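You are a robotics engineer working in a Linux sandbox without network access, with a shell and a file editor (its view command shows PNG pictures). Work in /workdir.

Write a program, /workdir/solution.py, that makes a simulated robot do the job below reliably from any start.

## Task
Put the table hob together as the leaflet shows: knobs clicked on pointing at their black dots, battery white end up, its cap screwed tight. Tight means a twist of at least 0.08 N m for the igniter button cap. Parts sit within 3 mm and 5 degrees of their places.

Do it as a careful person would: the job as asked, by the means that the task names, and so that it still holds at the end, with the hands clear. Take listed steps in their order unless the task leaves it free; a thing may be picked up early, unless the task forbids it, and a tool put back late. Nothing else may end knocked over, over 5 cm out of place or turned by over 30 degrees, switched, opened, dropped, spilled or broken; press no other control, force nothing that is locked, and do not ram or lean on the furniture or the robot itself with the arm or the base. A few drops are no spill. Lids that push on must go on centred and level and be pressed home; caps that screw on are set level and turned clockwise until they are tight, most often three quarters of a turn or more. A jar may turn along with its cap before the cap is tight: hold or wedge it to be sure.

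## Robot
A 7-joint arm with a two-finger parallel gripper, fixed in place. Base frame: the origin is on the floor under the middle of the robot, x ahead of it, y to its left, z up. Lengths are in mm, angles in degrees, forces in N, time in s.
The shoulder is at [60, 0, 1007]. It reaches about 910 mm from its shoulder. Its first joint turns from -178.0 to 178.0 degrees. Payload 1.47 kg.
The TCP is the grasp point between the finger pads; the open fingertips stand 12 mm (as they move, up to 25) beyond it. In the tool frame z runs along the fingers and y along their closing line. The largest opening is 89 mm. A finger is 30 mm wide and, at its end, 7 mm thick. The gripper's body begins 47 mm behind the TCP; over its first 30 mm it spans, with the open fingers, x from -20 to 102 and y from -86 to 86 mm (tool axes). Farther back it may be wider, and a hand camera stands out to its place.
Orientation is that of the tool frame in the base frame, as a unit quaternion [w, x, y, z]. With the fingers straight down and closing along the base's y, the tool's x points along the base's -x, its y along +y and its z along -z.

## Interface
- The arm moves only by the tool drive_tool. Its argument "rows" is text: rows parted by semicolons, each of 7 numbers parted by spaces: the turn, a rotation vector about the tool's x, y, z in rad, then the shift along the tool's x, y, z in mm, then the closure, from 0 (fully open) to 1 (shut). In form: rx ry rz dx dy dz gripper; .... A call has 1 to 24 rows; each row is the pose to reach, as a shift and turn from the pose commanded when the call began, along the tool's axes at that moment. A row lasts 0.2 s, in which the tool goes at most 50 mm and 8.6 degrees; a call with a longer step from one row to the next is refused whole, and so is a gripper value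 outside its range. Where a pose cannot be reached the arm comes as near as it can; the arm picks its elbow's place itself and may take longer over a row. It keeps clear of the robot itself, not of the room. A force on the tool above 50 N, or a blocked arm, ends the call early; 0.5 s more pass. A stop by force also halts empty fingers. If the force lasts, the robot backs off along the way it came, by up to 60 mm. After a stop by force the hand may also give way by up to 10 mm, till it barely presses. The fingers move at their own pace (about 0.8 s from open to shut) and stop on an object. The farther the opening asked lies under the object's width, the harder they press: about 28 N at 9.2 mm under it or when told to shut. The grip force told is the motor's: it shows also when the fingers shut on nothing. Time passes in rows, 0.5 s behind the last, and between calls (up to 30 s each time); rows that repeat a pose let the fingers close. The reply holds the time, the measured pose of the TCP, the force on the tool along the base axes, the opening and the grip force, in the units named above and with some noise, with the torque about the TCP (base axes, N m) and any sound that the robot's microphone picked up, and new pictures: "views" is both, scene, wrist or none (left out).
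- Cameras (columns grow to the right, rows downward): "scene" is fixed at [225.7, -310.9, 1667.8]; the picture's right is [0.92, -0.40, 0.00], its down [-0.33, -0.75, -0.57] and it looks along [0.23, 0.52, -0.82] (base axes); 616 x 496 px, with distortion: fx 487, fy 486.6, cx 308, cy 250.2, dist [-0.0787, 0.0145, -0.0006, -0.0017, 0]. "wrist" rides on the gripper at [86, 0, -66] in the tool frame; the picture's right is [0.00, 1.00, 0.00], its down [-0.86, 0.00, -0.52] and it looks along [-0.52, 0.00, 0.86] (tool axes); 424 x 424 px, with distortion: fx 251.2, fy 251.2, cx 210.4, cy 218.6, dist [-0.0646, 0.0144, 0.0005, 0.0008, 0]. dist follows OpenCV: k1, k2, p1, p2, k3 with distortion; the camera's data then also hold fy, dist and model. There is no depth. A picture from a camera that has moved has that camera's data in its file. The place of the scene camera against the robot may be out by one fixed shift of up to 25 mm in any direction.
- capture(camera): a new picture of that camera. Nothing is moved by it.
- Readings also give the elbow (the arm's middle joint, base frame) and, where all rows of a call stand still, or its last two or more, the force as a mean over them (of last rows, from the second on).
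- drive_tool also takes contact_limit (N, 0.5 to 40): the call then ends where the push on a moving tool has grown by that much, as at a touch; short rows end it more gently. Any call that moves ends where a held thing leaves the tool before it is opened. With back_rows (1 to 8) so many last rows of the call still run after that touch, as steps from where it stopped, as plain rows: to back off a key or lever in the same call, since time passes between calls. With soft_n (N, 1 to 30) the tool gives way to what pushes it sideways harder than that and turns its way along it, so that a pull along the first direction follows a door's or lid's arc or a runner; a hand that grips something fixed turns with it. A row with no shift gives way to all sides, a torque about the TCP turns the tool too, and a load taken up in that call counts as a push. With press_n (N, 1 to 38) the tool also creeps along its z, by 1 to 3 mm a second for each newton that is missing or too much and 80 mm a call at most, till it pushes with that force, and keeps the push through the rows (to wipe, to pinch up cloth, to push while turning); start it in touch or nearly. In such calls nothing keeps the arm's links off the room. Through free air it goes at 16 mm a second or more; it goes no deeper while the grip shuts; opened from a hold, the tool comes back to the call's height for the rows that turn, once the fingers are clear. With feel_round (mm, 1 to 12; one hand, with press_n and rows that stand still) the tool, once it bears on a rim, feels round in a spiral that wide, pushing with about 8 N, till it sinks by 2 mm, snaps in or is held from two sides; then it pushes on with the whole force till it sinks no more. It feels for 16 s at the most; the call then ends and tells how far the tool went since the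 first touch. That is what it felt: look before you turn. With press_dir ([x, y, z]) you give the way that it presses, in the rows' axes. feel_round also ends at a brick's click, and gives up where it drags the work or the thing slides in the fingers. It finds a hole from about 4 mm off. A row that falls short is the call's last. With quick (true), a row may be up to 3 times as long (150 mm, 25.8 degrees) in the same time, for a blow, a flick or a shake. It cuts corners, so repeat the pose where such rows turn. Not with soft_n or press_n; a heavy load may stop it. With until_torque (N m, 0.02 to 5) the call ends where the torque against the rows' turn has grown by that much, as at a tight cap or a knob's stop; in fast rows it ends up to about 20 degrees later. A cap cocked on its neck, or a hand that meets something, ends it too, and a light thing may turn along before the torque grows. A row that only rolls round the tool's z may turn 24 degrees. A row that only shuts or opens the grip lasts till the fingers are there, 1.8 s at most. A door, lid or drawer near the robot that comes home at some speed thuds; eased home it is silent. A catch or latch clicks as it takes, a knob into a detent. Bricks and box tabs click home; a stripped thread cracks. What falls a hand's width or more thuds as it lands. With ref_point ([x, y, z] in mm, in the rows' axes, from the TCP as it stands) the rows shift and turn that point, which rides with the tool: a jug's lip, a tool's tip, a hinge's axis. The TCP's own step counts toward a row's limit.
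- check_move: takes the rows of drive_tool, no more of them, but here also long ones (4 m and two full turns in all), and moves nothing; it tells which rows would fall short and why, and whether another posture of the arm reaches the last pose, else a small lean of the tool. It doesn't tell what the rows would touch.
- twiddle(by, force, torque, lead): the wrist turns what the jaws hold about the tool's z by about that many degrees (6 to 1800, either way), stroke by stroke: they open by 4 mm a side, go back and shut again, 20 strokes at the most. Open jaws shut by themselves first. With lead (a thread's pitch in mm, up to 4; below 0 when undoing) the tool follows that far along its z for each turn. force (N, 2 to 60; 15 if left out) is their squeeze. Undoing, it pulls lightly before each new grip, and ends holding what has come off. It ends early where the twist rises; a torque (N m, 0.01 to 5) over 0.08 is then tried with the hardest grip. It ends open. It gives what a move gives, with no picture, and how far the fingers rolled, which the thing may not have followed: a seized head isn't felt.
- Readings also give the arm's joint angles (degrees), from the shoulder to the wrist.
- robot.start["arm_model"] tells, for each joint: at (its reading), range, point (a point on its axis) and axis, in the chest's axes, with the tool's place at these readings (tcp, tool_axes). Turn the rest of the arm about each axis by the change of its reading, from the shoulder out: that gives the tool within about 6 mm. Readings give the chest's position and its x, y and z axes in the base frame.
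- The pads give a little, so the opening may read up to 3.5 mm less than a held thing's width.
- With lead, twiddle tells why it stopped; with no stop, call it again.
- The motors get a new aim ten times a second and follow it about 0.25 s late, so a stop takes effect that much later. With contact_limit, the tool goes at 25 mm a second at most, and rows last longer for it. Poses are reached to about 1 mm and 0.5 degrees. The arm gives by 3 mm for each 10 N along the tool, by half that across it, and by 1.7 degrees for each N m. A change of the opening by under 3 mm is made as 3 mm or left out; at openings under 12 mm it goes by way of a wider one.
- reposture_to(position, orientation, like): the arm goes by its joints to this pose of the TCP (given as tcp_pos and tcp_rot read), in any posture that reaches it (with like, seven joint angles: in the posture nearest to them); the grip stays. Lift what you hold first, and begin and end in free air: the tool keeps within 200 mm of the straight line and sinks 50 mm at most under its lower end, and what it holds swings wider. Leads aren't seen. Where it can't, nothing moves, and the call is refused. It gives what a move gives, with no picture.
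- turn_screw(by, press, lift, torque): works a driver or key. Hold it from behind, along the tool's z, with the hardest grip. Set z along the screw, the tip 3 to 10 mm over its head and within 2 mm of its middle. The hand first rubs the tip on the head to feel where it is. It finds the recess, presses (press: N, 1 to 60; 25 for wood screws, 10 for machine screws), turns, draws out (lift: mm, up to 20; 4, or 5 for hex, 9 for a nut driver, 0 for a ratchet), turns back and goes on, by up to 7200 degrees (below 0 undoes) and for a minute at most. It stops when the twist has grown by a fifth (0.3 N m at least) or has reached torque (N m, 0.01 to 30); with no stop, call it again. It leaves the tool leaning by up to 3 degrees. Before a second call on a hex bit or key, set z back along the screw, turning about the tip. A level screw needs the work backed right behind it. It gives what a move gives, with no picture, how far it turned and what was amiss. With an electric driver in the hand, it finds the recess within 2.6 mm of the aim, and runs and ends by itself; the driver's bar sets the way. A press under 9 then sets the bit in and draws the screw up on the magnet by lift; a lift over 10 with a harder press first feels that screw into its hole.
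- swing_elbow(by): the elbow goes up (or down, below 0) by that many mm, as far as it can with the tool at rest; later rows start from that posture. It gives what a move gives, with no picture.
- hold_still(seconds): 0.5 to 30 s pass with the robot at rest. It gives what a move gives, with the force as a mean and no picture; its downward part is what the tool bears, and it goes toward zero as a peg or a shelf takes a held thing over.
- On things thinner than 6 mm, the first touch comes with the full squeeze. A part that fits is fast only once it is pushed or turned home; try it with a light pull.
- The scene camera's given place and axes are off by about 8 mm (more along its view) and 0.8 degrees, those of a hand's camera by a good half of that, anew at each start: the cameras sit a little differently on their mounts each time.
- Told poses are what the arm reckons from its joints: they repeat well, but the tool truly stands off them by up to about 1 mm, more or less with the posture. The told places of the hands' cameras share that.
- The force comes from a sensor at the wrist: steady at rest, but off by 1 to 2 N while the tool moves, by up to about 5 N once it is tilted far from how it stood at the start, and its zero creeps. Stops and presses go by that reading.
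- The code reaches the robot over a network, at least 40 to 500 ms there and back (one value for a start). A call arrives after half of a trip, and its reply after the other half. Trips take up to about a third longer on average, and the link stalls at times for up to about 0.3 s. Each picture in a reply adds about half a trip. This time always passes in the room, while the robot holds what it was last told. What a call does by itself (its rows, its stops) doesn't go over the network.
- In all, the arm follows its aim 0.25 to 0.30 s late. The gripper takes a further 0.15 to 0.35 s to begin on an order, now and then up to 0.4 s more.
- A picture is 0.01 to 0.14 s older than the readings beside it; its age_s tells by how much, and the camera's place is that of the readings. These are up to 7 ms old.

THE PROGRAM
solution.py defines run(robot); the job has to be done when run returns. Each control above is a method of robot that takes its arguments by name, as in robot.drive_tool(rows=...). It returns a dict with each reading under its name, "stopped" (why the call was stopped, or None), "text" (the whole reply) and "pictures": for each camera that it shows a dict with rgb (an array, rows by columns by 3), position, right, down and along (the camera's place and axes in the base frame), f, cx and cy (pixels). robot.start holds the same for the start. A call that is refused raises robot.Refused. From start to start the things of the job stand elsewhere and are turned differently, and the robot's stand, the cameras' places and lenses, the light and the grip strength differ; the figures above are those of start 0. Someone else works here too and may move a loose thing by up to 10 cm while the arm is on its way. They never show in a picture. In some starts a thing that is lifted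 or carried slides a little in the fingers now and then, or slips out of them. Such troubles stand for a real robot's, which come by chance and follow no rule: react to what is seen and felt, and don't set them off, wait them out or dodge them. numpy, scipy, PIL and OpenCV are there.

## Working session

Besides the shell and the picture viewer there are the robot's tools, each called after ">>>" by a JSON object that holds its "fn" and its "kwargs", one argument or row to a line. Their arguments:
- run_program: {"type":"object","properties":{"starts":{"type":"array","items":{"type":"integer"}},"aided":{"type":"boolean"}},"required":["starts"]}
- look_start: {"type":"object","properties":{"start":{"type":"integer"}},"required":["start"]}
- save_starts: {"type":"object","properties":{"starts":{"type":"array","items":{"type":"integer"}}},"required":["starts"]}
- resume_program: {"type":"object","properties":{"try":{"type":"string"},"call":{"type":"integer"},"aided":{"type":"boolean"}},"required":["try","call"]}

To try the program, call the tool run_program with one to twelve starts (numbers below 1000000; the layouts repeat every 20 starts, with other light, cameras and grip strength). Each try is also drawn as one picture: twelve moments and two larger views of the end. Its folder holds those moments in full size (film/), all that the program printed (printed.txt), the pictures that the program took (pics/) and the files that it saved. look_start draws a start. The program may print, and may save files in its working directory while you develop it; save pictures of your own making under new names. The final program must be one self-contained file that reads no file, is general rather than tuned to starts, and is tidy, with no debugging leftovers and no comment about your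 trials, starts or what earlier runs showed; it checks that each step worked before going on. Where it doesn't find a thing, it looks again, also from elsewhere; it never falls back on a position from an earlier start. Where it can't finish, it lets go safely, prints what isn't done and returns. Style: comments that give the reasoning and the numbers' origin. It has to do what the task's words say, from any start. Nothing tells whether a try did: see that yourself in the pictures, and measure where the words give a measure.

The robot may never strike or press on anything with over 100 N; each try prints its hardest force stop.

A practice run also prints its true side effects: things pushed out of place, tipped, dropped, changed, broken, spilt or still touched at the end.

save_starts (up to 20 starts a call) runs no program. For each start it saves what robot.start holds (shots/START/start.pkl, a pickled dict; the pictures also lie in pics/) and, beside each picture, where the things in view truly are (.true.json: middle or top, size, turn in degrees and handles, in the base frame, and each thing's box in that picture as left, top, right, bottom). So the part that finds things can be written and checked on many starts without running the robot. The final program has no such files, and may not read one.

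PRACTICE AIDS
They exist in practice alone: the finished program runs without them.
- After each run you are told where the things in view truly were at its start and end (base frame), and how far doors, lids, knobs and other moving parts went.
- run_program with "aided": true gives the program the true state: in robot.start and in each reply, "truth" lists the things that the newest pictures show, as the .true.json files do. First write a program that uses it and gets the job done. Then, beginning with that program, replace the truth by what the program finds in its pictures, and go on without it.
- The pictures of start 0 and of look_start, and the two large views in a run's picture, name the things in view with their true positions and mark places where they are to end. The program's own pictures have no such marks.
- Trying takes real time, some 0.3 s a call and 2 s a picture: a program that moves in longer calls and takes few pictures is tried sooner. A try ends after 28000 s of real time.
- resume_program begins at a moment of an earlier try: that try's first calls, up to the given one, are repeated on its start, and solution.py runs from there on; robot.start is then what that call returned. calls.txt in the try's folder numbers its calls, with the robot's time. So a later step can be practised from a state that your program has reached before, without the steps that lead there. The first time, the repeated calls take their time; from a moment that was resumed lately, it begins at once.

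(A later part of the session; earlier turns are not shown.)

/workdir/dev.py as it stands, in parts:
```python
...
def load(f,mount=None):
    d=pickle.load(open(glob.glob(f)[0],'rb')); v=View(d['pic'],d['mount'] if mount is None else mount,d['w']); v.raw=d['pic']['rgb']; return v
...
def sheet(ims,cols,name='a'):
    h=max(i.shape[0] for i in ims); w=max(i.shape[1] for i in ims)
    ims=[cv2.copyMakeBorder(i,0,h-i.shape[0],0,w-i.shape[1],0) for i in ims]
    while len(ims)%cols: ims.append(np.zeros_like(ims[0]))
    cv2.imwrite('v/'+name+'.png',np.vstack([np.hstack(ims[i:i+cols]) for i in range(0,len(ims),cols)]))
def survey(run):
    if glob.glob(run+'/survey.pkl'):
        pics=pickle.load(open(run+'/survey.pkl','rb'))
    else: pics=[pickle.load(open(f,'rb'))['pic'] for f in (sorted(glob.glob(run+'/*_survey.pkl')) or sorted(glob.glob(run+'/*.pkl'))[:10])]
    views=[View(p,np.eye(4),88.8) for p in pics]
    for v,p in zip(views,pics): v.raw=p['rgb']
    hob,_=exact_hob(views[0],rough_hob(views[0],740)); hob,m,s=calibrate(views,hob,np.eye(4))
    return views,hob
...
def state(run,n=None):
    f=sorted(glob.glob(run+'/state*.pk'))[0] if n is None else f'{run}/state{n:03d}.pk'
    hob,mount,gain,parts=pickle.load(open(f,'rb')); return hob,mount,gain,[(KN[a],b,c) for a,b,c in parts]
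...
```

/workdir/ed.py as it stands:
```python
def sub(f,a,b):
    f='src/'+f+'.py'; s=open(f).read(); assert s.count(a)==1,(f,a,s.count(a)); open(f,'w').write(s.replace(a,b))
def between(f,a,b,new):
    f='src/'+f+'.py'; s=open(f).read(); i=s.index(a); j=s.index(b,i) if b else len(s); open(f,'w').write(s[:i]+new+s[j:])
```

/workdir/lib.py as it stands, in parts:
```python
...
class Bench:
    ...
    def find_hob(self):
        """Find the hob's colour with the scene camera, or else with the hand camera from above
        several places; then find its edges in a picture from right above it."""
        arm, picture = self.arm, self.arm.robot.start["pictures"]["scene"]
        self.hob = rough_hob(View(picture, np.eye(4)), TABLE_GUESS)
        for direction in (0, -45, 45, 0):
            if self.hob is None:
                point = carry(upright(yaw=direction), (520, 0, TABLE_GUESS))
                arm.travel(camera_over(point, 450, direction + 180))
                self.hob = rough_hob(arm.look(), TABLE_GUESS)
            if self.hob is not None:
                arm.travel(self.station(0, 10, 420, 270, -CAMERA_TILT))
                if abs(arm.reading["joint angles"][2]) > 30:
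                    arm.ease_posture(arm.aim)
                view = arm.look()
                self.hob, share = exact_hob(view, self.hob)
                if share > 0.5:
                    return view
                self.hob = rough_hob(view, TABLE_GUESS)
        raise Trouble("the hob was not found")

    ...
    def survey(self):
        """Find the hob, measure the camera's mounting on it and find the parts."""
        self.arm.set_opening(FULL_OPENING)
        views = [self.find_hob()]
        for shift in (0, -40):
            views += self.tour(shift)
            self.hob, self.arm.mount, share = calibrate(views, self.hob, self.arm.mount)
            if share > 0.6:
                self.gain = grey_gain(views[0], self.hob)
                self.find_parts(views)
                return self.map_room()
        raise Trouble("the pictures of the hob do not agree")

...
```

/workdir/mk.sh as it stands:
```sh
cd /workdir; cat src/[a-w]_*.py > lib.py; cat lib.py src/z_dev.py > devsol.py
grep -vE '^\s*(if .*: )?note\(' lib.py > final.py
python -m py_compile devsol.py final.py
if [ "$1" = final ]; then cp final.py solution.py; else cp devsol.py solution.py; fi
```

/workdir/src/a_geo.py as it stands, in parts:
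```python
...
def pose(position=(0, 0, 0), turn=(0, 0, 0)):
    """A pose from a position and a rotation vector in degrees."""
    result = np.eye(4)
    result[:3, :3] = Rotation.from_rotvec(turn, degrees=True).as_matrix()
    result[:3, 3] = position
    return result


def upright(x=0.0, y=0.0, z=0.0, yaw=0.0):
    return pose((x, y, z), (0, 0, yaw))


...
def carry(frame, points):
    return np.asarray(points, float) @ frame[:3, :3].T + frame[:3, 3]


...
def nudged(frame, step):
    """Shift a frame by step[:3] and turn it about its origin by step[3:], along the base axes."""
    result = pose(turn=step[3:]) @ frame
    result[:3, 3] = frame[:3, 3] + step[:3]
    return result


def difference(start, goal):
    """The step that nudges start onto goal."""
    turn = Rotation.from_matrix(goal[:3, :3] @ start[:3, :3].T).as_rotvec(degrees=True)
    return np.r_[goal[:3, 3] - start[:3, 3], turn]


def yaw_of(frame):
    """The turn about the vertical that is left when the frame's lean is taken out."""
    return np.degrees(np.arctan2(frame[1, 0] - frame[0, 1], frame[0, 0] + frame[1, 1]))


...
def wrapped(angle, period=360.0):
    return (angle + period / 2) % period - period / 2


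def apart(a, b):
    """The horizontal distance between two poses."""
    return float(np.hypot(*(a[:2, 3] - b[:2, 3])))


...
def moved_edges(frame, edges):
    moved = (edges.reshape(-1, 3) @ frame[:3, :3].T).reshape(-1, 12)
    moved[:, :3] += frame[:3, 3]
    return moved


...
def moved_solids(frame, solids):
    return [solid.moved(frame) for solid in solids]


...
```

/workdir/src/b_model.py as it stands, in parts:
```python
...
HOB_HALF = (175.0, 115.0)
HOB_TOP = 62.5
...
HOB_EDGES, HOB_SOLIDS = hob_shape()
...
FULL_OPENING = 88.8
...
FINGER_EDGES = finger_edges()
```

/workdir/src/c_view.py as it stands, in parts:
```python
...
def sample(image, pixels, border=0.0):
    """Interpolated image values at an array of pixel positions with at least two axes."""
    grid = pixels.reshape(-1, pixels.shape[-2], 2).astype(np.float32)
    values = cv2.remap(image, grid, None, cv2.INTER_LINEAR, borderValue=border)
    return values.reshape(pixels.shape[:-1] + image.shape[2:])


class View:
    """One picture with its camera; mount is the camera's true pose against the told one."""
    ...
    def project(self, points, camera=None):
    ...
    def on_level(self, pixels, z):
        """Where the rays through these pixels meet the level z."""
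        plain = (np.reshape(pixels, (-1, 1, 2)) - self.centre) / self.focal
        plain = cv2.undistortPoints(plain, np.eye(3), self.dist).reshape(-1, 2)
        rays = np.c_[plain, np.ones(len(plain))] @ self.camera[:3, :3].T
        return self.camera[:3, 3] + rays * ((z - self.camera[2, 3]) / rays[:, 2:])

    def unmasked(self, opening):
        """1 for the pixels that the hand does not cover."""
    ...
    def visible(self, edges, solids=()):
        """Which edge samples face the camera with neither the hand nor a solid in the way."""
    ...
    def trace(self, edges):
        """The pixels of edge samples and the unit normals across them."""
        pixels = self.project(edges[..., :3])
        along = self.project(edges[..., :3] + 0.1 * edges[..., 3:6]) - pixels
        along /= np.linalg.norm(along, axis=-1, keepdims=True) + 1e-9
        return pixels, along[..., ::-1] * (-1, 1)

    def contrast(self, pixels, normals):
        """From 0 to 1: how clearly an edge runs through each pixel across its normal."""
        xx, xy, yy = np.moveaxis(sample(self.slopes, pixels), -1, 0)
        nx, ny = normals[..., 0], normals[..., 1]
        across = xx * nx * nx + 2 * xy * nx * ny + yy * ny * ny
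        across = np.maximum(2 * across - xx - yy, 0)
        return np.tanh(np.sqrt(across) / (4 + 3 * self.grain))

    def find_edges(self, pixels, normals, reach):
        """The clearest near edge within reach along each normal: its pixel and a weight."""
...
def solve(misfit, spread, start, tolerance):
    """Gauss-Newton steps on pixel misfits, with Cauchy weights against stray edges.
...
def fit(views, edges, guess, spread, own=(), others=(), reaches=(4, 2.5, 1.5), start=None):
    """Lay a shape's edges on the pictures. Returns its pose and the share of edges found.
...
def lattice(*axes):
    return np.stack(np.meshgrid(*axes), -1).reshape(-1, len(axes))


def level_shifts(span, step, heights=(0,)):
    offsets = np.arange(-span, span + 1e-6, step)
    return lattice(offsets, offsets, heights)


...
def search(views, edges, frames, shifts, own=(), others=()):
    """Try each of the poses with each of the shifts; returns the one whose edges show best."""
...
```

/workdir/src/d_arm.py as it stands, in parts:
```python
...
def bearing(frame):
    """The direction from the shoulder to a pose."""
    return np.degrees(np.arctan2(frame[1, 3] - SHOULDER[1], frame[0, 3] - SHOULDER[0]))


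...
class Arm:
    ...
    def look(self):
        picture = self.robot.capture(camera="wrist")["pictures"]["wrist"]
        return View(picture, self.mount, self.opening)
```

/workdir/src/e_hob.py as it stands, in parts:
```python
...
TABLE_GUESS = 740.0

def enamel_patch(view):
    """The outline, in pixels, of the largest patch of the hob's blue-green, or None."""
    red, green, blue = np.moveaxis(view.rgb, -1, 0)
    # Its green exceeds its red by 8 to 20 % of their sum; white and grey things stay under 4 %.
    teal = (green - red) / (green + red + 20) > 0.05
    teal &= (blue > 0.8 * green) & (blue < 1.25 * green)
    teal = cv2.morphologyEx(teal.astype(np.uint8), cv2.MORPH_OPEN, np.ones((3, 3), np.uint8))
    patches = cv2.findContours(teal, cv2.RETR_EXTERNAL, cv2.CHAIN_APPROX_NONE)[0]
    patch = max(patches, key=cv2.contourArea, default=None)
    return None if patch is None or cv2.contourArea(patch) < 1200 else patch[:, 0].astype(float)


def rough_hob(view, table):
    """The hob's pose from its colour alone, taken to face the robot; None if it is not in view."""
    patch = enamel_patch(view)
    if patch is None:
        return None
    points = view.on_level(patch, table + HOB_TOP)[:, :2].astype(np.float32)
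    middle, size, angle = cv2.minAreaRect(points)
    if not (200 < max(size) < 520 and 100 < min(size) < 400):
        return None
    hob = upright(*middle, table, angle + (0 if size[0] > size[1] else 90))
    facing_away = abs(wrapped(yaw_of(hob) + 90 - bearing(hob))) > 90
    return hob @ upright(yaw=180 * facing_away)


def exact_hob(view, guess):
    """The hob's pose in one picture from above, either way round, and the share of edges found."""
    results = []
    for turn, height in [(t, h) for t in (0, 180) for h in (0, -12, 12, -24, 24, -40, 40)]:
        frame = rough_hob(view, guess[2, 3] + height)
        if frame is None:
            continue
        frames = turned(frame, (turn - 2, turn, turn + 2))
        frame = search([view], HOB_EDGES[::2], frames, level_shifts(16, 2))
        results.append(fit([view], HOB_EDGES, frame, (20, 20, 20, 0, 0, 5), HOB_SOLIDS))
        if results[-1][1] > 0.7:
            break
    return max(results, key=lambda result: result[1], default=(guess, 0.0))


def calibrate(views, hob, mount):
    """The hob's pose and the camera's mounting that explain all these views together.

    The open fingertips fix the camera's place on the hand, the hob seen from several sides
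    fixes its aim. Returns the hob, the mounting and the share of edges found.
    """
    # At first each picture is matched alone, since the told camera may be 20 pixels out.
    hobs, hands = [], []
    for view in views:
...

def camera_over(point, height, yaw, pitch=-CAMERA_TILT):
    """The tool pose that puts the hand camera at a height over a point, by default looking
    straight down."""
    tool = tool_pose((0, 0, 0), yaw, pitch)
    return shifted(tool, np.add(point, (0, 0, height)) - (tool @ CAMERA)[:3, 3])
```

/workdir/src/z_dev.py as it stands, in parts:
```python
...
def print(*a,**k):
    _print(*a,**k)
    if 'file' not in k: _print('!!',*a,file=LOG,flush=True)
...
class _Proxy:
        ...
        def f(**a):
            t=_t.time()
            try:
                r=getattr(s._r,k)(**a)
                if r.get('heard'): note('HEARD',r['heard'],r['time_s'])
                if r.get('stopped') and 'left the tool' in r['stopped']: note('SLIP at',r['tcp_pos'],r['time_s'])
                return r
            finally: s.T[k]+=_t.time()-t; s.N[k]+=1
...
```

View /workdir/v/a.png

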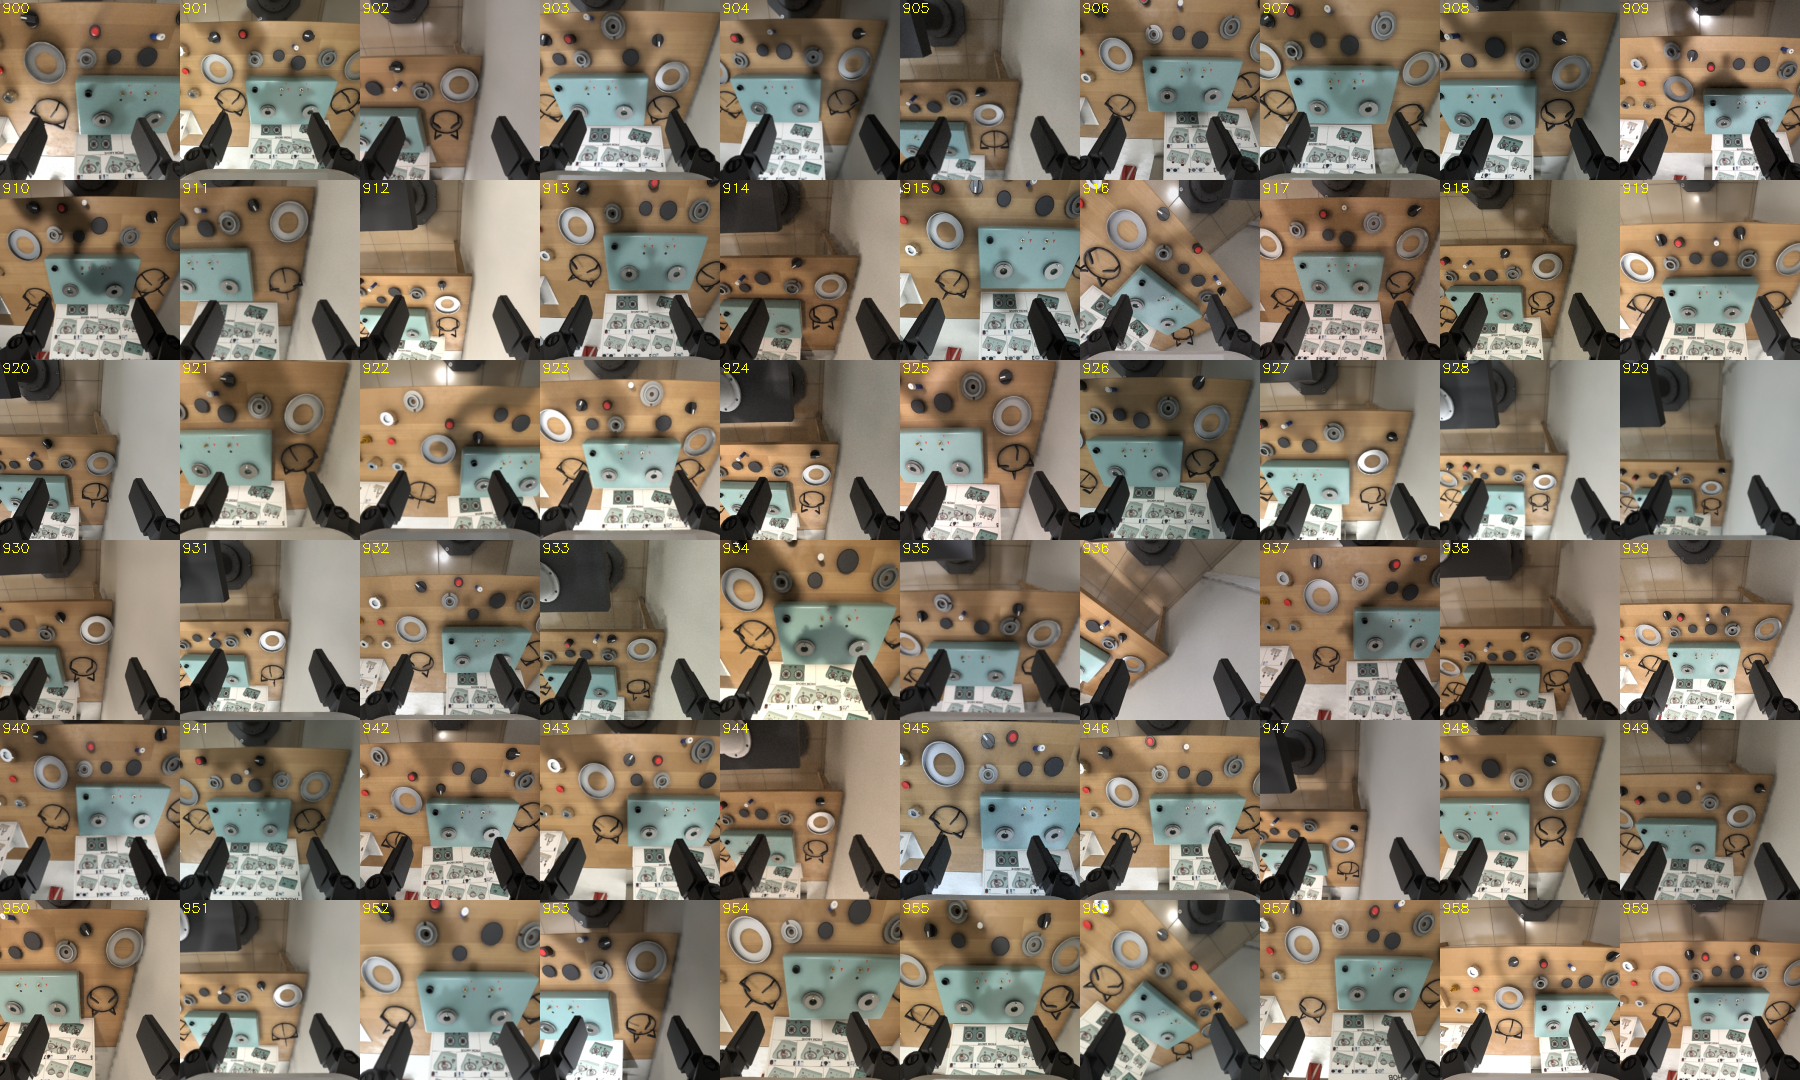

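```bash
cd /workdir; cp -r src src_027; cat ed.py; python - <<'E'
exec(open('ed.py').read())
between('e_hob','def enamel_patch','def exact_hob','''def enamel_patches(view):
    """Outlines, in pixels, of the largest green patch under ever looser limits.

    The enamel's green exceeds its red by 13 % of their sum, that of grey things by nothing, that
    of wood by -10 %; but a camera's colour cast shifts all three by up to 10 %.
    """
    greenness = (view.rgb[..., 1] - view.rgb[..., 0]) / (view.rgb[..., :2].sum(2) + 20)
    for least in np.arange(0.16, -0.07, -0.02):
        green = cv2.morphologyEx(np.uint8(greenness > least), cv2.MORPH_OPEN, np.ones((3, 3)))
        patches = cv2.findContours(green, cv2.RETR_EXTERNAL, cv2.CHAIN_APPROX_SIMPLE)[0]
        for patch in sorted(patches, key=cv2.contourArea)[-2:]:
            yield patch[:, 0].astype(float)


def rough_hob(view, table):
    """The hob's pose from the patch that is most like its top, taken to face the robot; None if
    it is not in view. The arm may hide more than half of it."""
    hob, best, top = None, 0.3, 2 * np.array(HOB_HALF)
    for patch in enamel_patches(view):
        points = view.on_level(patch, table + HOB_TOP)[:, :2].astype(np.float32)
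        middle, size, angle = cv2.minAreaRect(points)
        likeness = (min(cv2.contourArea(points), top.prod())
                    / np.maximum(sorted(size, reverse=True), top).prod())
        if likeness > best:
            hob, best = upright(*middle, table, angle + (0 if size[0] > size[1] else 90)), likeness
    if hob is not None and abs(wrapped(yaw_of(hob) + 90 - bearing(hob))) > 90:
        hob = hob @ upright(yaw=180)
    return hob


''')
E
sh mk.sh; cat > t41.py <<'E'
from dev import *
import os
rng=np.random.default_rng(0)
def cast(p,g): return {**p,'rgb':np.clip(p['rgb']*np.array(g),0,255).astype(np.uint8)}
E=[]
for s in list(range(20))+list(range(900,960)):
    st=pickle.load(open(f'shots/{s}/start.pkl','rb'))
    d=json.load(open(f'shots/{s}/pics/000_scene.true.json')); d=d if isinstance(d,list) else d['things']
    t=[x for x in d if 'hob' in x['name'] and 'knob' not in x['name'] and 'leaflet' not in x['name']][0]
    row=[]
    for g in ((1,1,1),(1.1,0.95,0.9),(0.88,1.03,1.1)):
        h=rough_hob(View(cast(st['pictures']['scene'],g),np.eye(4)),740)
        row.append(None if h is None else (round(float(np.hypot(*(h[:2,3]-t['centre'][:2])))),round(wrapped(yaw_of(h)-t['yaw'],90))))
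    if any(r is None or r[0]>45 or abs(r[1])>6 for r in row): print(s,t['name'],row)
E
python t41.py
```

```text
def sub(f,a,b):
    f='src/'+f+'.py'; s=open(f).read(); assert s.count(a)==1,(f,a,s.count(a)); open(f,'w').write(s.replace(a,b))
def between(f,a,b,new):
    f='src/'+f+'.py'; s=open(f).read(); i=s.index(a); j=s.index(b,i) if b else len(s); open(f,'w').write(s[:i]+new+s[j:])Traceback (most recent call last):
  File "/workdir/t41.py", line 9, in <module>
    t=[x for x in d if 'hob' in x['name'] and 'knob' not in x['name'] and 'leaflet' not in x['name']][0]
      ~~~~~~~~~~~~~~~~~~~~~~~~~~~~~~~~~~~~~~~~~~~~~~~~~~~~~~~~~~~~~~~~~~~~~~~~~~~~~~~~~~~~~~~~~~~~~~~^^^
IndexError: list index out of range
```

```bash
cd /workdir; python - <<'E'
import json
d=json.load(open('shots/900/pics/000_scene.true.json')); d=d if isinstance(d,list) else d['things']
for t in d: print(t['name'],t['centre'],t.get('yaw'),t.get('size'))
E
```

```text
drip dish [426.0, 530.0, 747.0] 80.0 [128.0, 128.0, 15.0]
large burner head [419.0, 379.0, 753.0] -121.0 [72.0, 72.0, 26.0]
large burner cap [434.0, 239.0, 747.0] -177.0 [58.0, 58.0, 13.0]
pan support [621.0, 513.0, 767.0] 121.0 [142.0, 142.0, 54.0]
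drip dish [455.0, -71.0, 747.0] -173.0 [128.0, 128.0, 15.0]
small burner head [439.0, 56.0, 753.0] 10.0 [58.0, 58.0, 26.0]
small burner cap [434.0, 137.0, 747.0] -144.0 [44.0, 44.0, 13.0]
pan support [657.0, -91.0, 767.0] -172.0 [142.0, 142.0, 54.0]
battery [375.0, 241.0, 765.0] -175.0 [14.0, 14.0, 50.0]
hob knob [327.0, 312.0, 752.0] 118.0 [38.0, 38.0, 23.0]
hob knob [336.0, -88.0, 752.0] 171.0 [38.0, 38.0, 23.0]
igniter button cap [367.0, 79.0, 756.0] -72.0 [30.0, 30.0, 32.0]
table hob [605.0, 200.0, 784.0] -90.0 [350.0, 230.0, 88.0]
tap knob [385.0, -210.0, 755.0] 180.0 [45.0, 45.0, 31.0]
red index cap [470.0, -230.0, 748.0] 180.0 [26.0, 26.0, 15.0]
tap knob [570.0, -225.0, 755.0] 180.0 [45.0, 45.0, 31.0]
```

```bash
cd /workdir; cat > t41.py <<'E'
from dev import *
import os
def cast(p,g): return {**p,'rgb':np.clip(p['rgb']*np.array(g),0,255).astype(np.uint8)}
def things(f):
    d=json.load(open(f)); return d if isinstance(d,list) else d['things']
ims=[]
for s in list(range(20))+list(range(900,960)):
    st=pickle.load(open(f'shots/{s}/start.pkl','rb'))
    t=[x for k in (s,s%20,900+s%20,920+s%20) for f in glob.glob(f'shots/{k}/pics/*.true.json') for x in things(f) if x['name']=='table hob'][0]
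    row=[]
    for g in ((1,1,1),(1.1,0.95,0.9),(0.88,1.03,1.1)):
        h=rough_hob(View(cast(st['pictures']['scene'],g),np.eye(4)),740)
        row.append(None if h is None else (round(float(np.hypot(*(h[:2,3]-t['centre'][:2])))),round(wrapped(yaw_of(h)-t['yaw']))))
    if any(r is None or r[0]>45 or abs(r[1])>6 for r in row):
        print(s,t['name'],row); im=np.ascontiguousarray(st['pictures']['scene']['rgb'][::2,::2,::-1]); cv2.putText(im,str(s),(2,12),0,0.45,(0,255,255),1); ims.append(im)
sheet(ims[:24],6)
E
python t41.py
```

```text
1 table hob [(22, -2), (50, -2), (51, -2)]
910 table hob [(461, 13), (244, 0), (461, 13)]
916 table hob [(95, 17), (665, -55), (892, 0)]
919 table hob [(33, 2), (35, 5), (57, 1)]
936 table hob [(55, 2), (46, 1), (53, 0)]
938 table hob [(29, -2), (65, 1), (12, 0)]
942 table hob [(27, -2), (64, -3), (26, -1)]
956 table hob [(62, 93), (63, 83), (64, 82)]
959 table hob [(81, -3), (52, -2), (55, -2)]
```

View /workdir/v/a.png

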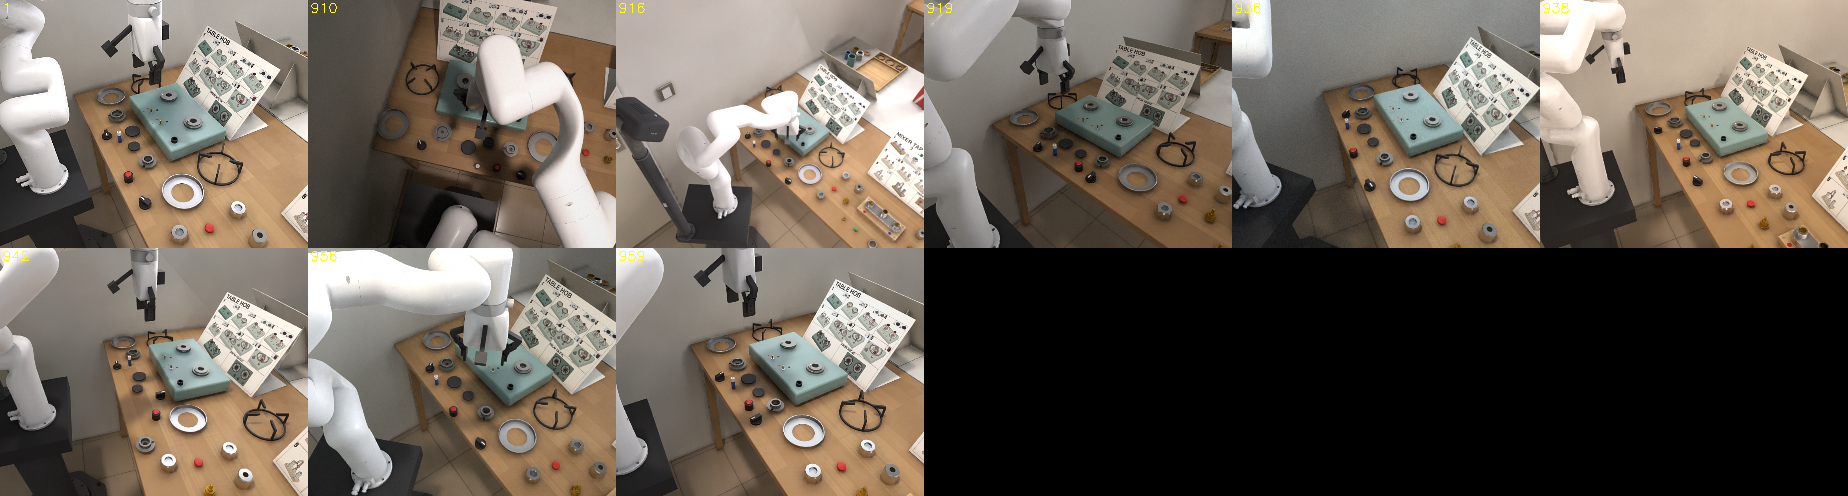

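```bash
cd /workdir; cat > t42.py <<'E'
from dev import *
def things(f):
    d=json.load(open(f)); return d if isinstance(d,list) else d['things']
R={'scene':[],'wrist':[],'find':[]}
def stats(v,hob):
    g=(v.rgb[...,1]-v.rgb[...,0])/(v.rgb[...,:2].sum(2)+20)
    P=carry(hob,np.c_[lattice(np.arange(-165,166,10),np.arange(-105,106,10)),np.full(34*22,62.5)])
    px=v.project(P)[None]; ok=sample(v.mask,px)[0]>0.5
    if ok.sum()<200: return None
    h=sample(g,px)[0][ok]; lit=v.rgb.sum(2)>150
    return [*np.percentile(g[lit],(3,10,25)),*np.percentile(h,(30,60,85)), np.percentile(g[lit&(v.rgb.max(2)<250)&(v.rgb.min(2)>np.percentile(v.rgb.min(2),90))],50) if (lit&(v.rgb.max(2)<250)&(v.rgb.min(2)>np.percentile(v.rgb.min(2),90))).any() else 0]
for s in list(range(20))+list(range(900,960)):
    st=pickle.load(open(f'shots/{s}/start.pkl','rb'))
    t=[x for k in (s,s%20,900+s%20,920+s%20) for f in glob.glob(f'shots/{k}/pics/*.true.json') for x in things(f) if x['name']=='table hob'][0]
    hob=upright(*t['centre'][:2],740,t['yaw'])
    for cam in ('scene','wrist'):
        r=stats(View(st['pictures'][cam],np.eye(4),88.8 if cam=='wrist' else None),hob)
        if r: R[cam].append(r)
seen=set()
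for r in sorted(glob.glob('runs/*')):
    s=r.split('start')[1]; f=glob.glob(r+'/001_find_hob.pkl')
    if s in seen or not f: continue
    seen.add(s); s=int(s)
    t=[x for k in (s%20,900+s%20,920+s%20) for g in glob.glob(f'shots/{k}/pics/*.true.json') for x in things(g) if x['name']=='table hob'][0]
    R['find'].append(stats(load(f[0]),upright(*t['centre'][:2],740,t['yaw'])))
np.set_printoptions(precision=3,suppress=True,linewidth=150)
for k,A in R.items():
    A=np.array(A); print(k,len(A)); print(' raw',A.mean(0),A.std(0))
    for j in (0,1):
        D=A-A[:,j:j+1]; print(' rel',j,D.mean(0),D.std(0)); print('   min',D.min(0),'max',D.max(0))
E
python t42.py
```

```text
scene 80
 raw [-0.12  -0.112 -0.086  0.067  0.078  0.087 -0.008] [0.017 0.017 0.025 0.025 0.022 0.018 0.015]
 rel 0 [0.    0.008 0.034 0.187 0.198 0.207 0.112] [0.    0.002 0.016 0.019 0.014 0.008 0.007]
   min [0.    0.005 0.018 0.116 0.125 0.182 0.1  ] max [0.    0.014 0.084 0.209 0.216 0.22  0.135]
 rel 1 [-0.008  0.     0.026  0.179  0.19   0.199  0.104] [0.002 0.    0.016 0.019 0.014 0.008 0.007]
   min [-0.014  0.     0.011  0.109  0.116  0.173  0.09 ] max [-0.005  0.     0.073  0.202  0.208  0.212  0.126]
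wrist 78
 raw [-0.118 -0.11  -0.096  0.069  0.079  0.086 -0.008] [0.016 0.016 0.019 0.018 0.016 0.017 0.019]
 rel 0 [0.    0.008 0.022 0.187 0.197 0.204 0.11 ] [0.    0.002 0.011 0.01  0.007 0.007 0.014]
   min [0.    0.004 0.012 0.148 0.184 0.188 0.092] max [0.    0.015 0.057 0.208 0.214 0.22  0.203]
 rel 1 [-0.008  0.     0.014  0.179  0.189  0.196  0.102] [0.002 0.    0.009 0.011 0.008 0.008 0.015]
   min [-0.015  0.     0.006  0.137  0.17   0.174  0.078] max [-0.004  0.     0.046  0.201  0.207  0.213  0.195]
find 53
 raw [-0.121 -0.114 -0.103  0.07   0.086  0.095 -0.01 ] [0.021 0.021 0.021 0.021 0.02  0.021 0.018]
 rel 0 [0.    0.007 0.018 0.191 0.207 0.216 0.111] [0.    0.001 0.003 0.008 0.005 0.007 0.007]
   min [0.    0.005 0.013 0.153 0.197 0.204 0.101] max [0.    0.011 0.026 0.205 0.224 0.24  0.137]
 rel 1 [-0.007  0.     0.011  0.184  0.2    0.209  0.104] [0.001 0.    0.003 0.008 0.006 0.008 0.006]
   min [-0.011  0.     0.006  0.146  0.189  0.193  0.095] max [-0.005  0.     0.019  0.197  0.217  0.233  0.127]
```

```bash
cd /workdir; python - <<'E'
exec(open('ed.py').read())
between('e_hob','def enamel_patches','def exact_hob','''def enamel_patch(view):
    """The outline, in pixels, of the largest patch of the hob's blue-green, or None."""
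    light = view.rgb[..., 0] + view.rgb[..., 1]
    greenness = (view.rgb[..., 1] - view.rgb[..., 0]) / (light + 20)
    # A colour cast shifts this by up to 0.08, so it is reckoned from the table's wood, the least
    # green thing in sight. Grey and white things lie 0.1 above that, the enamel 0.2.
    wood = np.percentile(greenness[light > 0.6 * np.median(light)], 8)
    green = cv2.morphologyEx(np.uint8(greenness > wood + 0.15), cv2.MORPH_OPEN, np.ones((3, 3)))
    patches = cv2.findContours(green, cv2.RETR_EXTERNAL, cv2.CHAIN_APPROX_NONE)[0]
    return max(patches, key=cv2.contourArea)[:, 0].astype(float) if patches else None


def rough_hob(views, table):
    """The hob's pose from its colour alone, taken to face the robot. The arm may hide part of it,
    so the view with the patch most like its top counts; None if none shows a third of it."""
    hob, best, top = None, 1 / 3, 2 * np.array(HOB_HALF)
    for view in views:
        patch = enamel_patch(view)
        if patch is None:
            continue
        points = view.on_level(patch, table + HOB_TOP)[:, :2].astype(np.float32)
        middle, size, angle = cv2.minAreaRect(points)
        likeness = (min(cv2.contourArea(points), top.prod())
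                    / np.maximum(sorted(size, reverse=True), top).prod())
        if likeness > best:
            hob, best = upright(*middle, table, angle + (0 if size[0] > size[1] else 90)), likeness
    if hob is not None and abs(wrapped(yaw_of(hob) + 90 - bearing(hob))) > 90:
        hob = hob @ upright(yaw=180)
    return hob


''')
sub('e_hob','rough_hob(view, guess[2, 3] + height)','rough_hob([view], guess[2, 3] + height)')
between('h_bench','        """Find the hob\'s colour with the scene','        for direction in (0, -45','''        """Find the hob's colour in the first pictures, or else with the hand camera from above
        several places; then find its edges in a picture from right above it."""
        arm, pictures = self.arm, self.arm.robot.start["pictures"].values()
        self.hob = rough_hob([View(picture, np.eye(4)) for picture in pictures], TABLE_GUESS)
''')
sub('h_bench','rough_hob(arm.look(), TABLE_GUESS)','rough_hob([arm.look()], TABLE_GUESS)')
sub('h_bench','self.hob = rough_hob(view, TABLE_GUESS)','self.hob = rough_hob([view], TABLE_GUESS)')
E
sed -i 's/rough_hob(views\[0\],740)/rough_hob(views[:1],740)/' dev.py
sh mk.sh; sed -i "s/h=rough_hob(View(cast(st\['pictures'\]\['scene'\],g),np.eye(4)),740)/h=rough_hob([View(cast(p,g),np.eye(4)) for p in st['pictures'].values()],740)/; s/^sheet(ims.*//" t41.py; python t41.py
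cat > t43.py <<'E'
from dev import *
def things(f):
    d=json.load(open(f)); return d if isinstance(d,list) else d['things']
seen=set(); out=[]
for r in sorted(glob.glob('runs/*')):
    s=r.split('start')[1]; f=glob.glob(r+'/001_find_hob.pkl')
    if s in seen or not f: continue
    seen.add(s); s=int(s)
    t=[x for k in (s%20,900+s%20,920+s%20) for g in glob.glob(f'shots/{k}/pics/*.true.json') for x in things(g) if x['name']=='table hob'][0]
    hob=upright(*t['centre'][:2],740,t['yaw']); v=load(f[0]); h=rough_hob([v],740); e,sh=exact_hob(v,h)
    out.append(f"{s}:{apart(h,hob):.0f}/{wrapped(yaw_of(h)-t['yaw']):.0f}>{apart(e,hob):.0f},{e[2,3]-740:.0f},{sh:.2f}")
print('  '.join(out))
E
python t43.py
```

```text
9 table hob [(13, 0), (51, 90), (13, 0)]
919 table hob [(39, 91), (39, 91), (39, 91)]
926 table hob [(52, 1), (51, 1), (51, 1)]
936 table hob [(82, -1), (82, -1), (82, -1)]
938 table hob [(50, 99), (50, 99), (51, 99)]
942 table hob [(39, 90), (39, 90), (39, 90)]
956 table hob [(39, 91), (38, 1), (39, 1)]
959 table hob [(32, 90), (32, 90), (33, 0)]
1:4/0>2,-8,0.86  2:10/-0>11,-6,0.97  3:1/0>2,-7,0.98  5:4/-0>3,-8,0.98  6:4/-0>3,-7,0.88  10:3/0>4,3,0.93  11:7/-0>5,3,0.94  12:6/0>5,1,0.89  13:5/0>5,4,0.99  14:3/0>2,-4,0.90  15:6/0>6,4,0.88  18:4/-0>2,2,0.93  7:3/-0>3,-12,0.96  8:6/0>4,6,0.90  9:2/-0>2,8,0.98  1000:5/-0>5,1,0.85  1002:10/-1>10,-5,0.85  2003:6/1>5,-0,0.94  3006:1/0>1,0,0.93  21:6/1>6,12,0.85  24:7/0>7,3,0.84  28:6/-0>5,-2,0.91  29:3/-0>2,-3,0.87  30:7/1>4,-3,0.83  31:3/-0>2,-8,0.98  32:4/-0>3,-4,0.96  33:0/0>0,-6,0.92  34:2/0>2,-0,0.96  36:7/0>5,-9,0.90  37:3/-0>4,-1,0.94  39:9/-0>8,10,0.87  4000:5/-0>6,-0,0.85  4001:6/-0>4,-2,0.98  4011:5/0>5,2,0.92  5002:1/-1>1,14,1.00  5003:6/0>5,-4,0.89  5004:10/1>7,-12,0.90  4008:5/0>6,-4,0.95  4012:6/-0>5,-13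,0.83  5006:7/0>4,-4,0.91  5009:4/-0>4,9,0.97  40:4/0>4,1,0.95  42:11/-0>10,2,0.94  43:6/0>6,2,0.88  45:3/-0>2,-4,0.96  46:5/-0>6,9,0.94  47:4/-0>5,-7,0.84  49:4/-1>5,-0,0.95  53:1/0>1,4,0.96  55:4/0>4,-4,0.87  56:4/-0>4,7,0.90  58:4/-0>4,-1,0.90  59:1/0>1,7,0.98
```

```bash
cd /workdir; python - <<'E'
exec(open('ed.py').read())
between('e_hob','        if likeness > best:','def exact_hob','''        if likeness > best:
            facing = bearing(upright(*middle)) - 90
            # Only a side well over the hob's depth is surely its long one.
            turn = wrapped(angle + 90 * (size[1] > size[0]) - facing, 180 if max(size) > 310 else 90)
            hob, best = upright(*middle, table, facing + turn), likeness
    return hob


''')
between('e_hob','def calibrate','def camera_over','''def find_fingers(views):
    """The camera's shift on its mount, to about 1 mm, that lays the outline of the open
    fingertips on the pictures. Only their edges stay the same in all of them."""
    first, offsets = views[0], np.arange(-14, 14.1, 0.8)
    shifts = lattice(offsets, offsets, np.arange(-24, 24.1, 2))
    edges = moved_edges(first.tool, FINGER_EDGES[::2])
    pixels = first.project(edges[:, :3] - (shifts @ first.told[:3, :3].T)[:, None], first.told)
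    merit = sum(view.contrast(pixels, first.trace(edges)[1]).sum(1) for view in views[::2])
    return shifts[merit.argmax()]


def calibrate(views, hob):
    """The hob's pose and the camera's mounting that explain all these views together.

    The open fingertips fix the camera's place on the hand, the hob seen from several sides
    fixes its aim. Returns the hob, the mounting and the lesser share of edges found on the two.
    """
    unknowns = np.r_[find_fingers(views), np.zeros(9)]
    mount, used = pose(unknowns[:3]), []
    # At first each picture is matched alone, since the camera's aim may still be 10 pixels out.
    for view in views:
        view.camera = view.told @ mount
        frame = search([view], HOB_EDGES[::2], [hob], level_shifts(20, 1.5))
        frame, share = fit([view], HOB_EDGES, frame, (10, 10, 10, 1, 1, 1), HOB_SOLIDS)
        if share > 0.5:
            used.append((view, frame))
    if len(used) < 3:
        return hob, mount, 0.0
    spread = (6, 6, 6, 0.6, 0.6, 0.6, 30, 30, 30, 0, 0, 5)
    for round_, reach in enumerate((2.5, 3, 2, 1.5)):
        found = []
        for view, own_frame in used:
            frame = nudged(hob, unknowns[6:]) if round_ else own_frame
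            edges = HOB_EDGES[view.visible(moved_edges(frame, HOB_EDGES),
                                           moved_solids(frame, HOB_SOLIDS))]
            for edges, frame, fixed in ((edges, frame, None), (FINGER_EDGES, view.tool, view.tool)):
                pixels, normals = view.trace(moved_edges(frame, edges))
                at, weight = view.find_edges(pixels, normals, reach)
                found.append((view, edges[:, :3], fixed, normals, at, weight))

        def misfit(trial):
            correction, placed = pose(trial[:3], trial[3:6]), nudged(hob, trial[6:])
            return np.concatenate([
                weight * ((view.project(carry(placed if fixed is None else fixed, points),
                                        view.told @ correction) - at) * n).sum(1)
                for view, points, fixed, n, at, weight in found])

        for tolerance in (10, 1) if round_ < 2 else (0.5,):
            unknowns = solve(misfit, spread, unknowns, tolerance)
        mount = pose(unknowns[:3], unknowns[3:6])
        for view in views:
            view.camera = view.told @ mount
            view.mask = view.unmasked(FULL_OPENING)
    weights = np.concatenate([weight for *_, weight in found])
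    on_hob = np.concatenate([[fixed is None] * len(points) for _, points, fixed, *_ in found])
    hits = (weights > 0.2) & (np.abs(misfit(unknowns)) < weights)
    note("CAL", len(used), hits[on_hob].mean().round(2), hits[~on_hob].mean().round(2))
    return nudged(hob, unknowns[6:]), mount, min(hits[on_hob].mean(), hits[~on_hob].mean())


''')
sub('h_bench','calibrate(views, self.hob, self.arm.mount)','calibrate(views, self.hob)')
E
sed -i 's/calibrate(views,hob,np.eye(4))/calibrate(views,hob)/' dev.py
sh mk.sh; python t41.py
cat > t44.py <<'E'
from dev import *
N=[]
def note(*a): N.append(a)
import builtins; calibrate.__globals__['note']=note
np.set_printoptions(precision=1,suppress=True,linewidth=150)
seen=set()
for r in sorted(glob.glob('runs/*'))[::-1]:
    s=r.split('start')[1]; f=glob.glob(r+'/001_find_hob.pkl')
    if s in seen or not f or not glob.glob(r+'/state010.pk'): continue
    if sys.argv[1:] and s not in sys.argv[1:]: continue
    seen.add(s)
    views=[load(g,np.eye(4)) for g in sorted(glob.glob(r+'/0[01]*.pkl'))[:10]]
    h0,m0,_,_=state(r)
    hob,_=exact_hob(views[0],rough_hob(views[:1],740))
    t=time.process_time(); ff=find_fingers(views); t=time.process_time()-t
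    hob,m,sh=calibrate(views,hob)
    print(s,'ff-m',ff-m[:3,3],'m-old',difference(m0,m),'z',hob[2,3].round(1),N[-1][1:2],*N[-1][2:],round(t,1),flush=True)
E
python t44.py
```

```text
9 table hob [(13, 0), (51, 90), (13, 0)]
919 table hob [(39, 91), (39, 91), (39, 91)]
926 table hob [(52, 1), (51, 1), (51, 1)]
936 table hob [(82, -1), (82, -1), (82, -1)]
938 table hob [(50, 99), (50, 99), (51, 99)]
942 table hob [(39, 90), (39, 90), (39, 90)]
956 table hob [(39, 91), (38, 1), (39, 1)]
959 table hob [(32, 90), (32, 90), (33, 0)]
59 ff-m [-0.4 -0.   0.3] m-old [ 0.  0. -0.  0. -0.  0.] z 739.7 (10,) 0.98 0.96 0.3
58 ff-m [ 0.7 -0.2  0.4] m-old [ 0. -0. -0. -0. -0. -0.] z 740.1 (10,) 0.96 0.98 0.2
56 ff-m [ 0.9 -0.2 -0.9] m-old [-0. -0.  0. -0. -0. -0.] z 739.7 (10,) 0.95 0.98 0.2
55 ff-m [-0.1  1.   0.1] m-old [ 0.  0. -0.  0.  0.  0.] z 740.5 (10,) 0.9 0.95 0.2
53 ff-m [-0.1  0.4 -1. ] m-old [ 0.  0.  0. -0.  0.  0.] z 739.4 (10,) 0.96 0.98 0.2
49 ff-m [-0.8 -0.9  0.3] m-old [-0.  0.  0.  0.  0. -0.] z 739.8 (10,) 0.97 0.98 0.2
46 ff-m [ 0.  -0.   0.9] m-old [-0.  0. -0.  0. -0. -0.] z 740.0 (9,) 0.97 0.96 0.2
45 ff-m [-0.   0.9 -0.9] m-old [-0. -0. -0. -0.  0. -0.] z 739.6 (10,) 0.98 0.97 0.2
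43 ff-m [-0.2 -0.2  0.9] m-old [-0.  0. -0.  0. -0. -0.] z 740.3 (10,) 0.87 0.93 0.2
42 ff-m [-0.1  1.6 -0.6] m-old [-1.  -7.3  6.1 -1.2  0.2  0.1] z 740.7 (10,) 0.57 0.96 0.2
40 ff-m [-0.  -0.5 -0.4] m-old [-0.  0.  0.  0.  0.  0.] z 739.6 (10,) 0.96 0.97 0.2
5009 ff-m [ 0.4 -0.1  0.2] m-old [ 0. -0. -0. -0. -0. -0.] z 740.2 (10,) 0.97 0.98 0.2
5006 ff-m [ 0.9 -0.1 -0.1] m-old [-0.  0. -0.  0. -0.  0.] z 739.7 (10,) 0.97 0.98 0.2
5004 ff-m [ 1.   0.8 -1.3] m-old [-0.  0.  0. -0. -0. -0.] z 739.1 (7,) 0.96 0.97 0.2
5003 ff-m [ 1.5  0.6 -1.1] m-old [-0.  0.  0.  0.  0.  0.] z 739.5 (10,) 0.93 0.93 0.2
4012 ff-m [0.  0.  0.4] m-old [-0.  -0.1  0.  -0.1  0.   0. ] z 739.3 (7,) 0.94 0.97 0.2
4011 ff-m [ 0.5 -0.4 -0.1] m-old [ 0.  0. -0.  0. -0.  0.] z 739.8 (10,) 0.92 0.95 0.2
4008 ff-m [ 0.5 -0.7 -0.5] m-old [-0.  0. -0.  0.  0. -0.] z 739.4 (10,) 0.98 0.98 0.2
4001 ff-m [-0.6 -0.4  0.1] m-old [ 0. -0. -0. -0. -0. -0.] z 739.7 (10,) 0.97 0.96 0.2
5002 ff-m [ 0.6 -0.3 -0. ] m-old [-0.  0. -0.  0.  0. -0.] z 739.9 (7,) 0.97 0.99 0.3
4000 ff-m [ 0.4 -0.3  0.2] m-old [-0. -0. -0. -0.  0.  0.] z 741.4 (10,) 0.95 0.96 0.2
39 ff-m [ 0.1 -1.   1.1] m-old [-0.  0.  0. -0. -0. -0.] z 739.5 (8,) 0.97 0.97 0.2
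37 ff-m [-0.1 -0.2  0.4] m-old [-0.  0. -0.  0.  0.  0.] z 739.7 (10,) 0.98 0.98 0.2
36 ff-m [-0.3 -0.5  0.2] m-old [-0.  0.  0.  0. -0.  0.] z 739.9 (10,) 0.97 0.98 0.3
33 ff-m [-0.9 -0.4 -0.9] m-old [-0. -0. -0. -0.  0.  0.] z 739.4 (10,) 0.94 0.97 0.2
32 ff-m [-0.4  0.2 -0.8] m-old [-0. -0.  0. -0.  0. -0.] z 739.8 (10,) 0.98 0.95 0.3
31 ff-m [-0.2 -0.2 -0.8] m-old [-0.  0. -0.  0.  0.  0.] z 739.3 (8,) 0.97 0.97 0.2
30 ff-m [-0.9  0.  -0.3] m-old [-0.  0.  0.  0.  0.  0.] z 739.0 (10,) 0.95 0.98 0.3
29 ff-m [-0.   0.5 -0.7] m-old [ 0. -0.  0. -0. -0.  0.] z 738.9 (10,) 0.94 0.98 0.2
28 ff-m [-0.   0.3  0.8] m-old [-0.  0. -0. -0.  0. -0.] z 739.9 (10,) 0.95 0.95 0.2
24 ff-m [ 0.4 -0.7  0.5] m-old [ 0. -0.  0. -0.  0. -0.] z 740.1 (10,) 0.95 0.94 0.2
21 ff-m [ 0.4  1.4 -1.6] m-old [-0.  0. -0.  0. -0. -0.] z 739.6 (8,) 0.9 0.93 0.2
7 ff-m [-0.1 -0.1  0.8] m-old [ 0.  0. -0.  0. -0. -0.] z 739.6 (8,) 0.98 0.97 0.2
5 ff-m [-0.3 -0.3  1. ] m-old [ 0.  0.  0.  0. -0. -0.] z 739.7 (10,) 0.98 0.98 0.2
3006 ff-m [ 0.4  0.3 -0.7] m-old [-0.  0. -0.  0.  0.  0.] z 739.6 (10,) 0.98 0.96 0.2
2003 ff-m [-1.8  0.3  0.2] m-old [-0.  0.  0.  0.  0.  0.] z 739.4 (10,) 0.93 0.98 0.2
1002 ff-m [-0.3  1.3 -1.8] m-old [-0. -0. -0.  0.  0.  0.] z 739.1 (10,) 0.79 0.96 0.2
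1000 ff-m [0.7 0.5 0.2] m-old [ 0. -0. -0. -0. -0.  0.] z 740.8 (10,) 0.96 0.96 0.2
9 ff-m [-0.2 -0.6 -0.4] m-old [-0. -0.  0. -0. -0. -0.] z 740.3 (10,) 0.94 0.97 0.2
15 ff-m [ 0.8 -1.2 -0.5] m-old [-0. -0.  0. -0.  0.  0.] z 740.1 (10,) 0.96 0.97 0.3
11 ff-m [1.3 0.3 0.8] m-old [-0. -0. -0. -0.  0. -0.] z 739.5 (10,) 0.93 0.95 0.2
18 ff-m [ 0.3  0.2 -0.1] m-old [ 0. -0.  0. -0. -0.  0.] z 740.3 (10,) 0.95 0.95 0.3
14 ff-m [-0.4  0.6  0.4] m-old [ 0. -0.  0. -0.  0.  0.] z 739.2 (10,) 0.97 0.96 0.2
13 ff-m [ 0.6  1.1 -1. ] m-old [-0. -0.  0. -0. -0. -0.] z 739.6 (10,) 0.98 0.96 0.2
12 ff-m [-0.1  0.1  0.7] m-old [-0.  0.  0.  0.  0.  0.] z 739.7 (10,) 0.97 0.97 0.2
10 ff-m [ 0.8 -0.5 -0.3] m-old [-0.  0. -0. -0.  0. -0.] z 739.7 (10,) 0.97 0.93 0.3
6 ff-m [ 0.1  1.  -0.7] m-old [ 0.  0.  0.  0. -0. -0.] z 739.2 (10,) 0.94 0.97 0.2
3 ff-m [-0.5  0.5  0.5] m-old [ 0.  0. -0.  0. -0.  0.] z 739.6 (10,) 0.98 0.97 0.3
2 ff-m [-0.2  0.6 -0.6] m-old [ 0. -0.  0. -0.  0. -0.] z 739.2 (10,) 0.96 0.99 0.2
1 ff-m [ 0.1  0.4 -0.1] m-old [-0.  0. -0.  0. -0. -0.] z 739.3 (9,) 0.93 0.94 0.3
```

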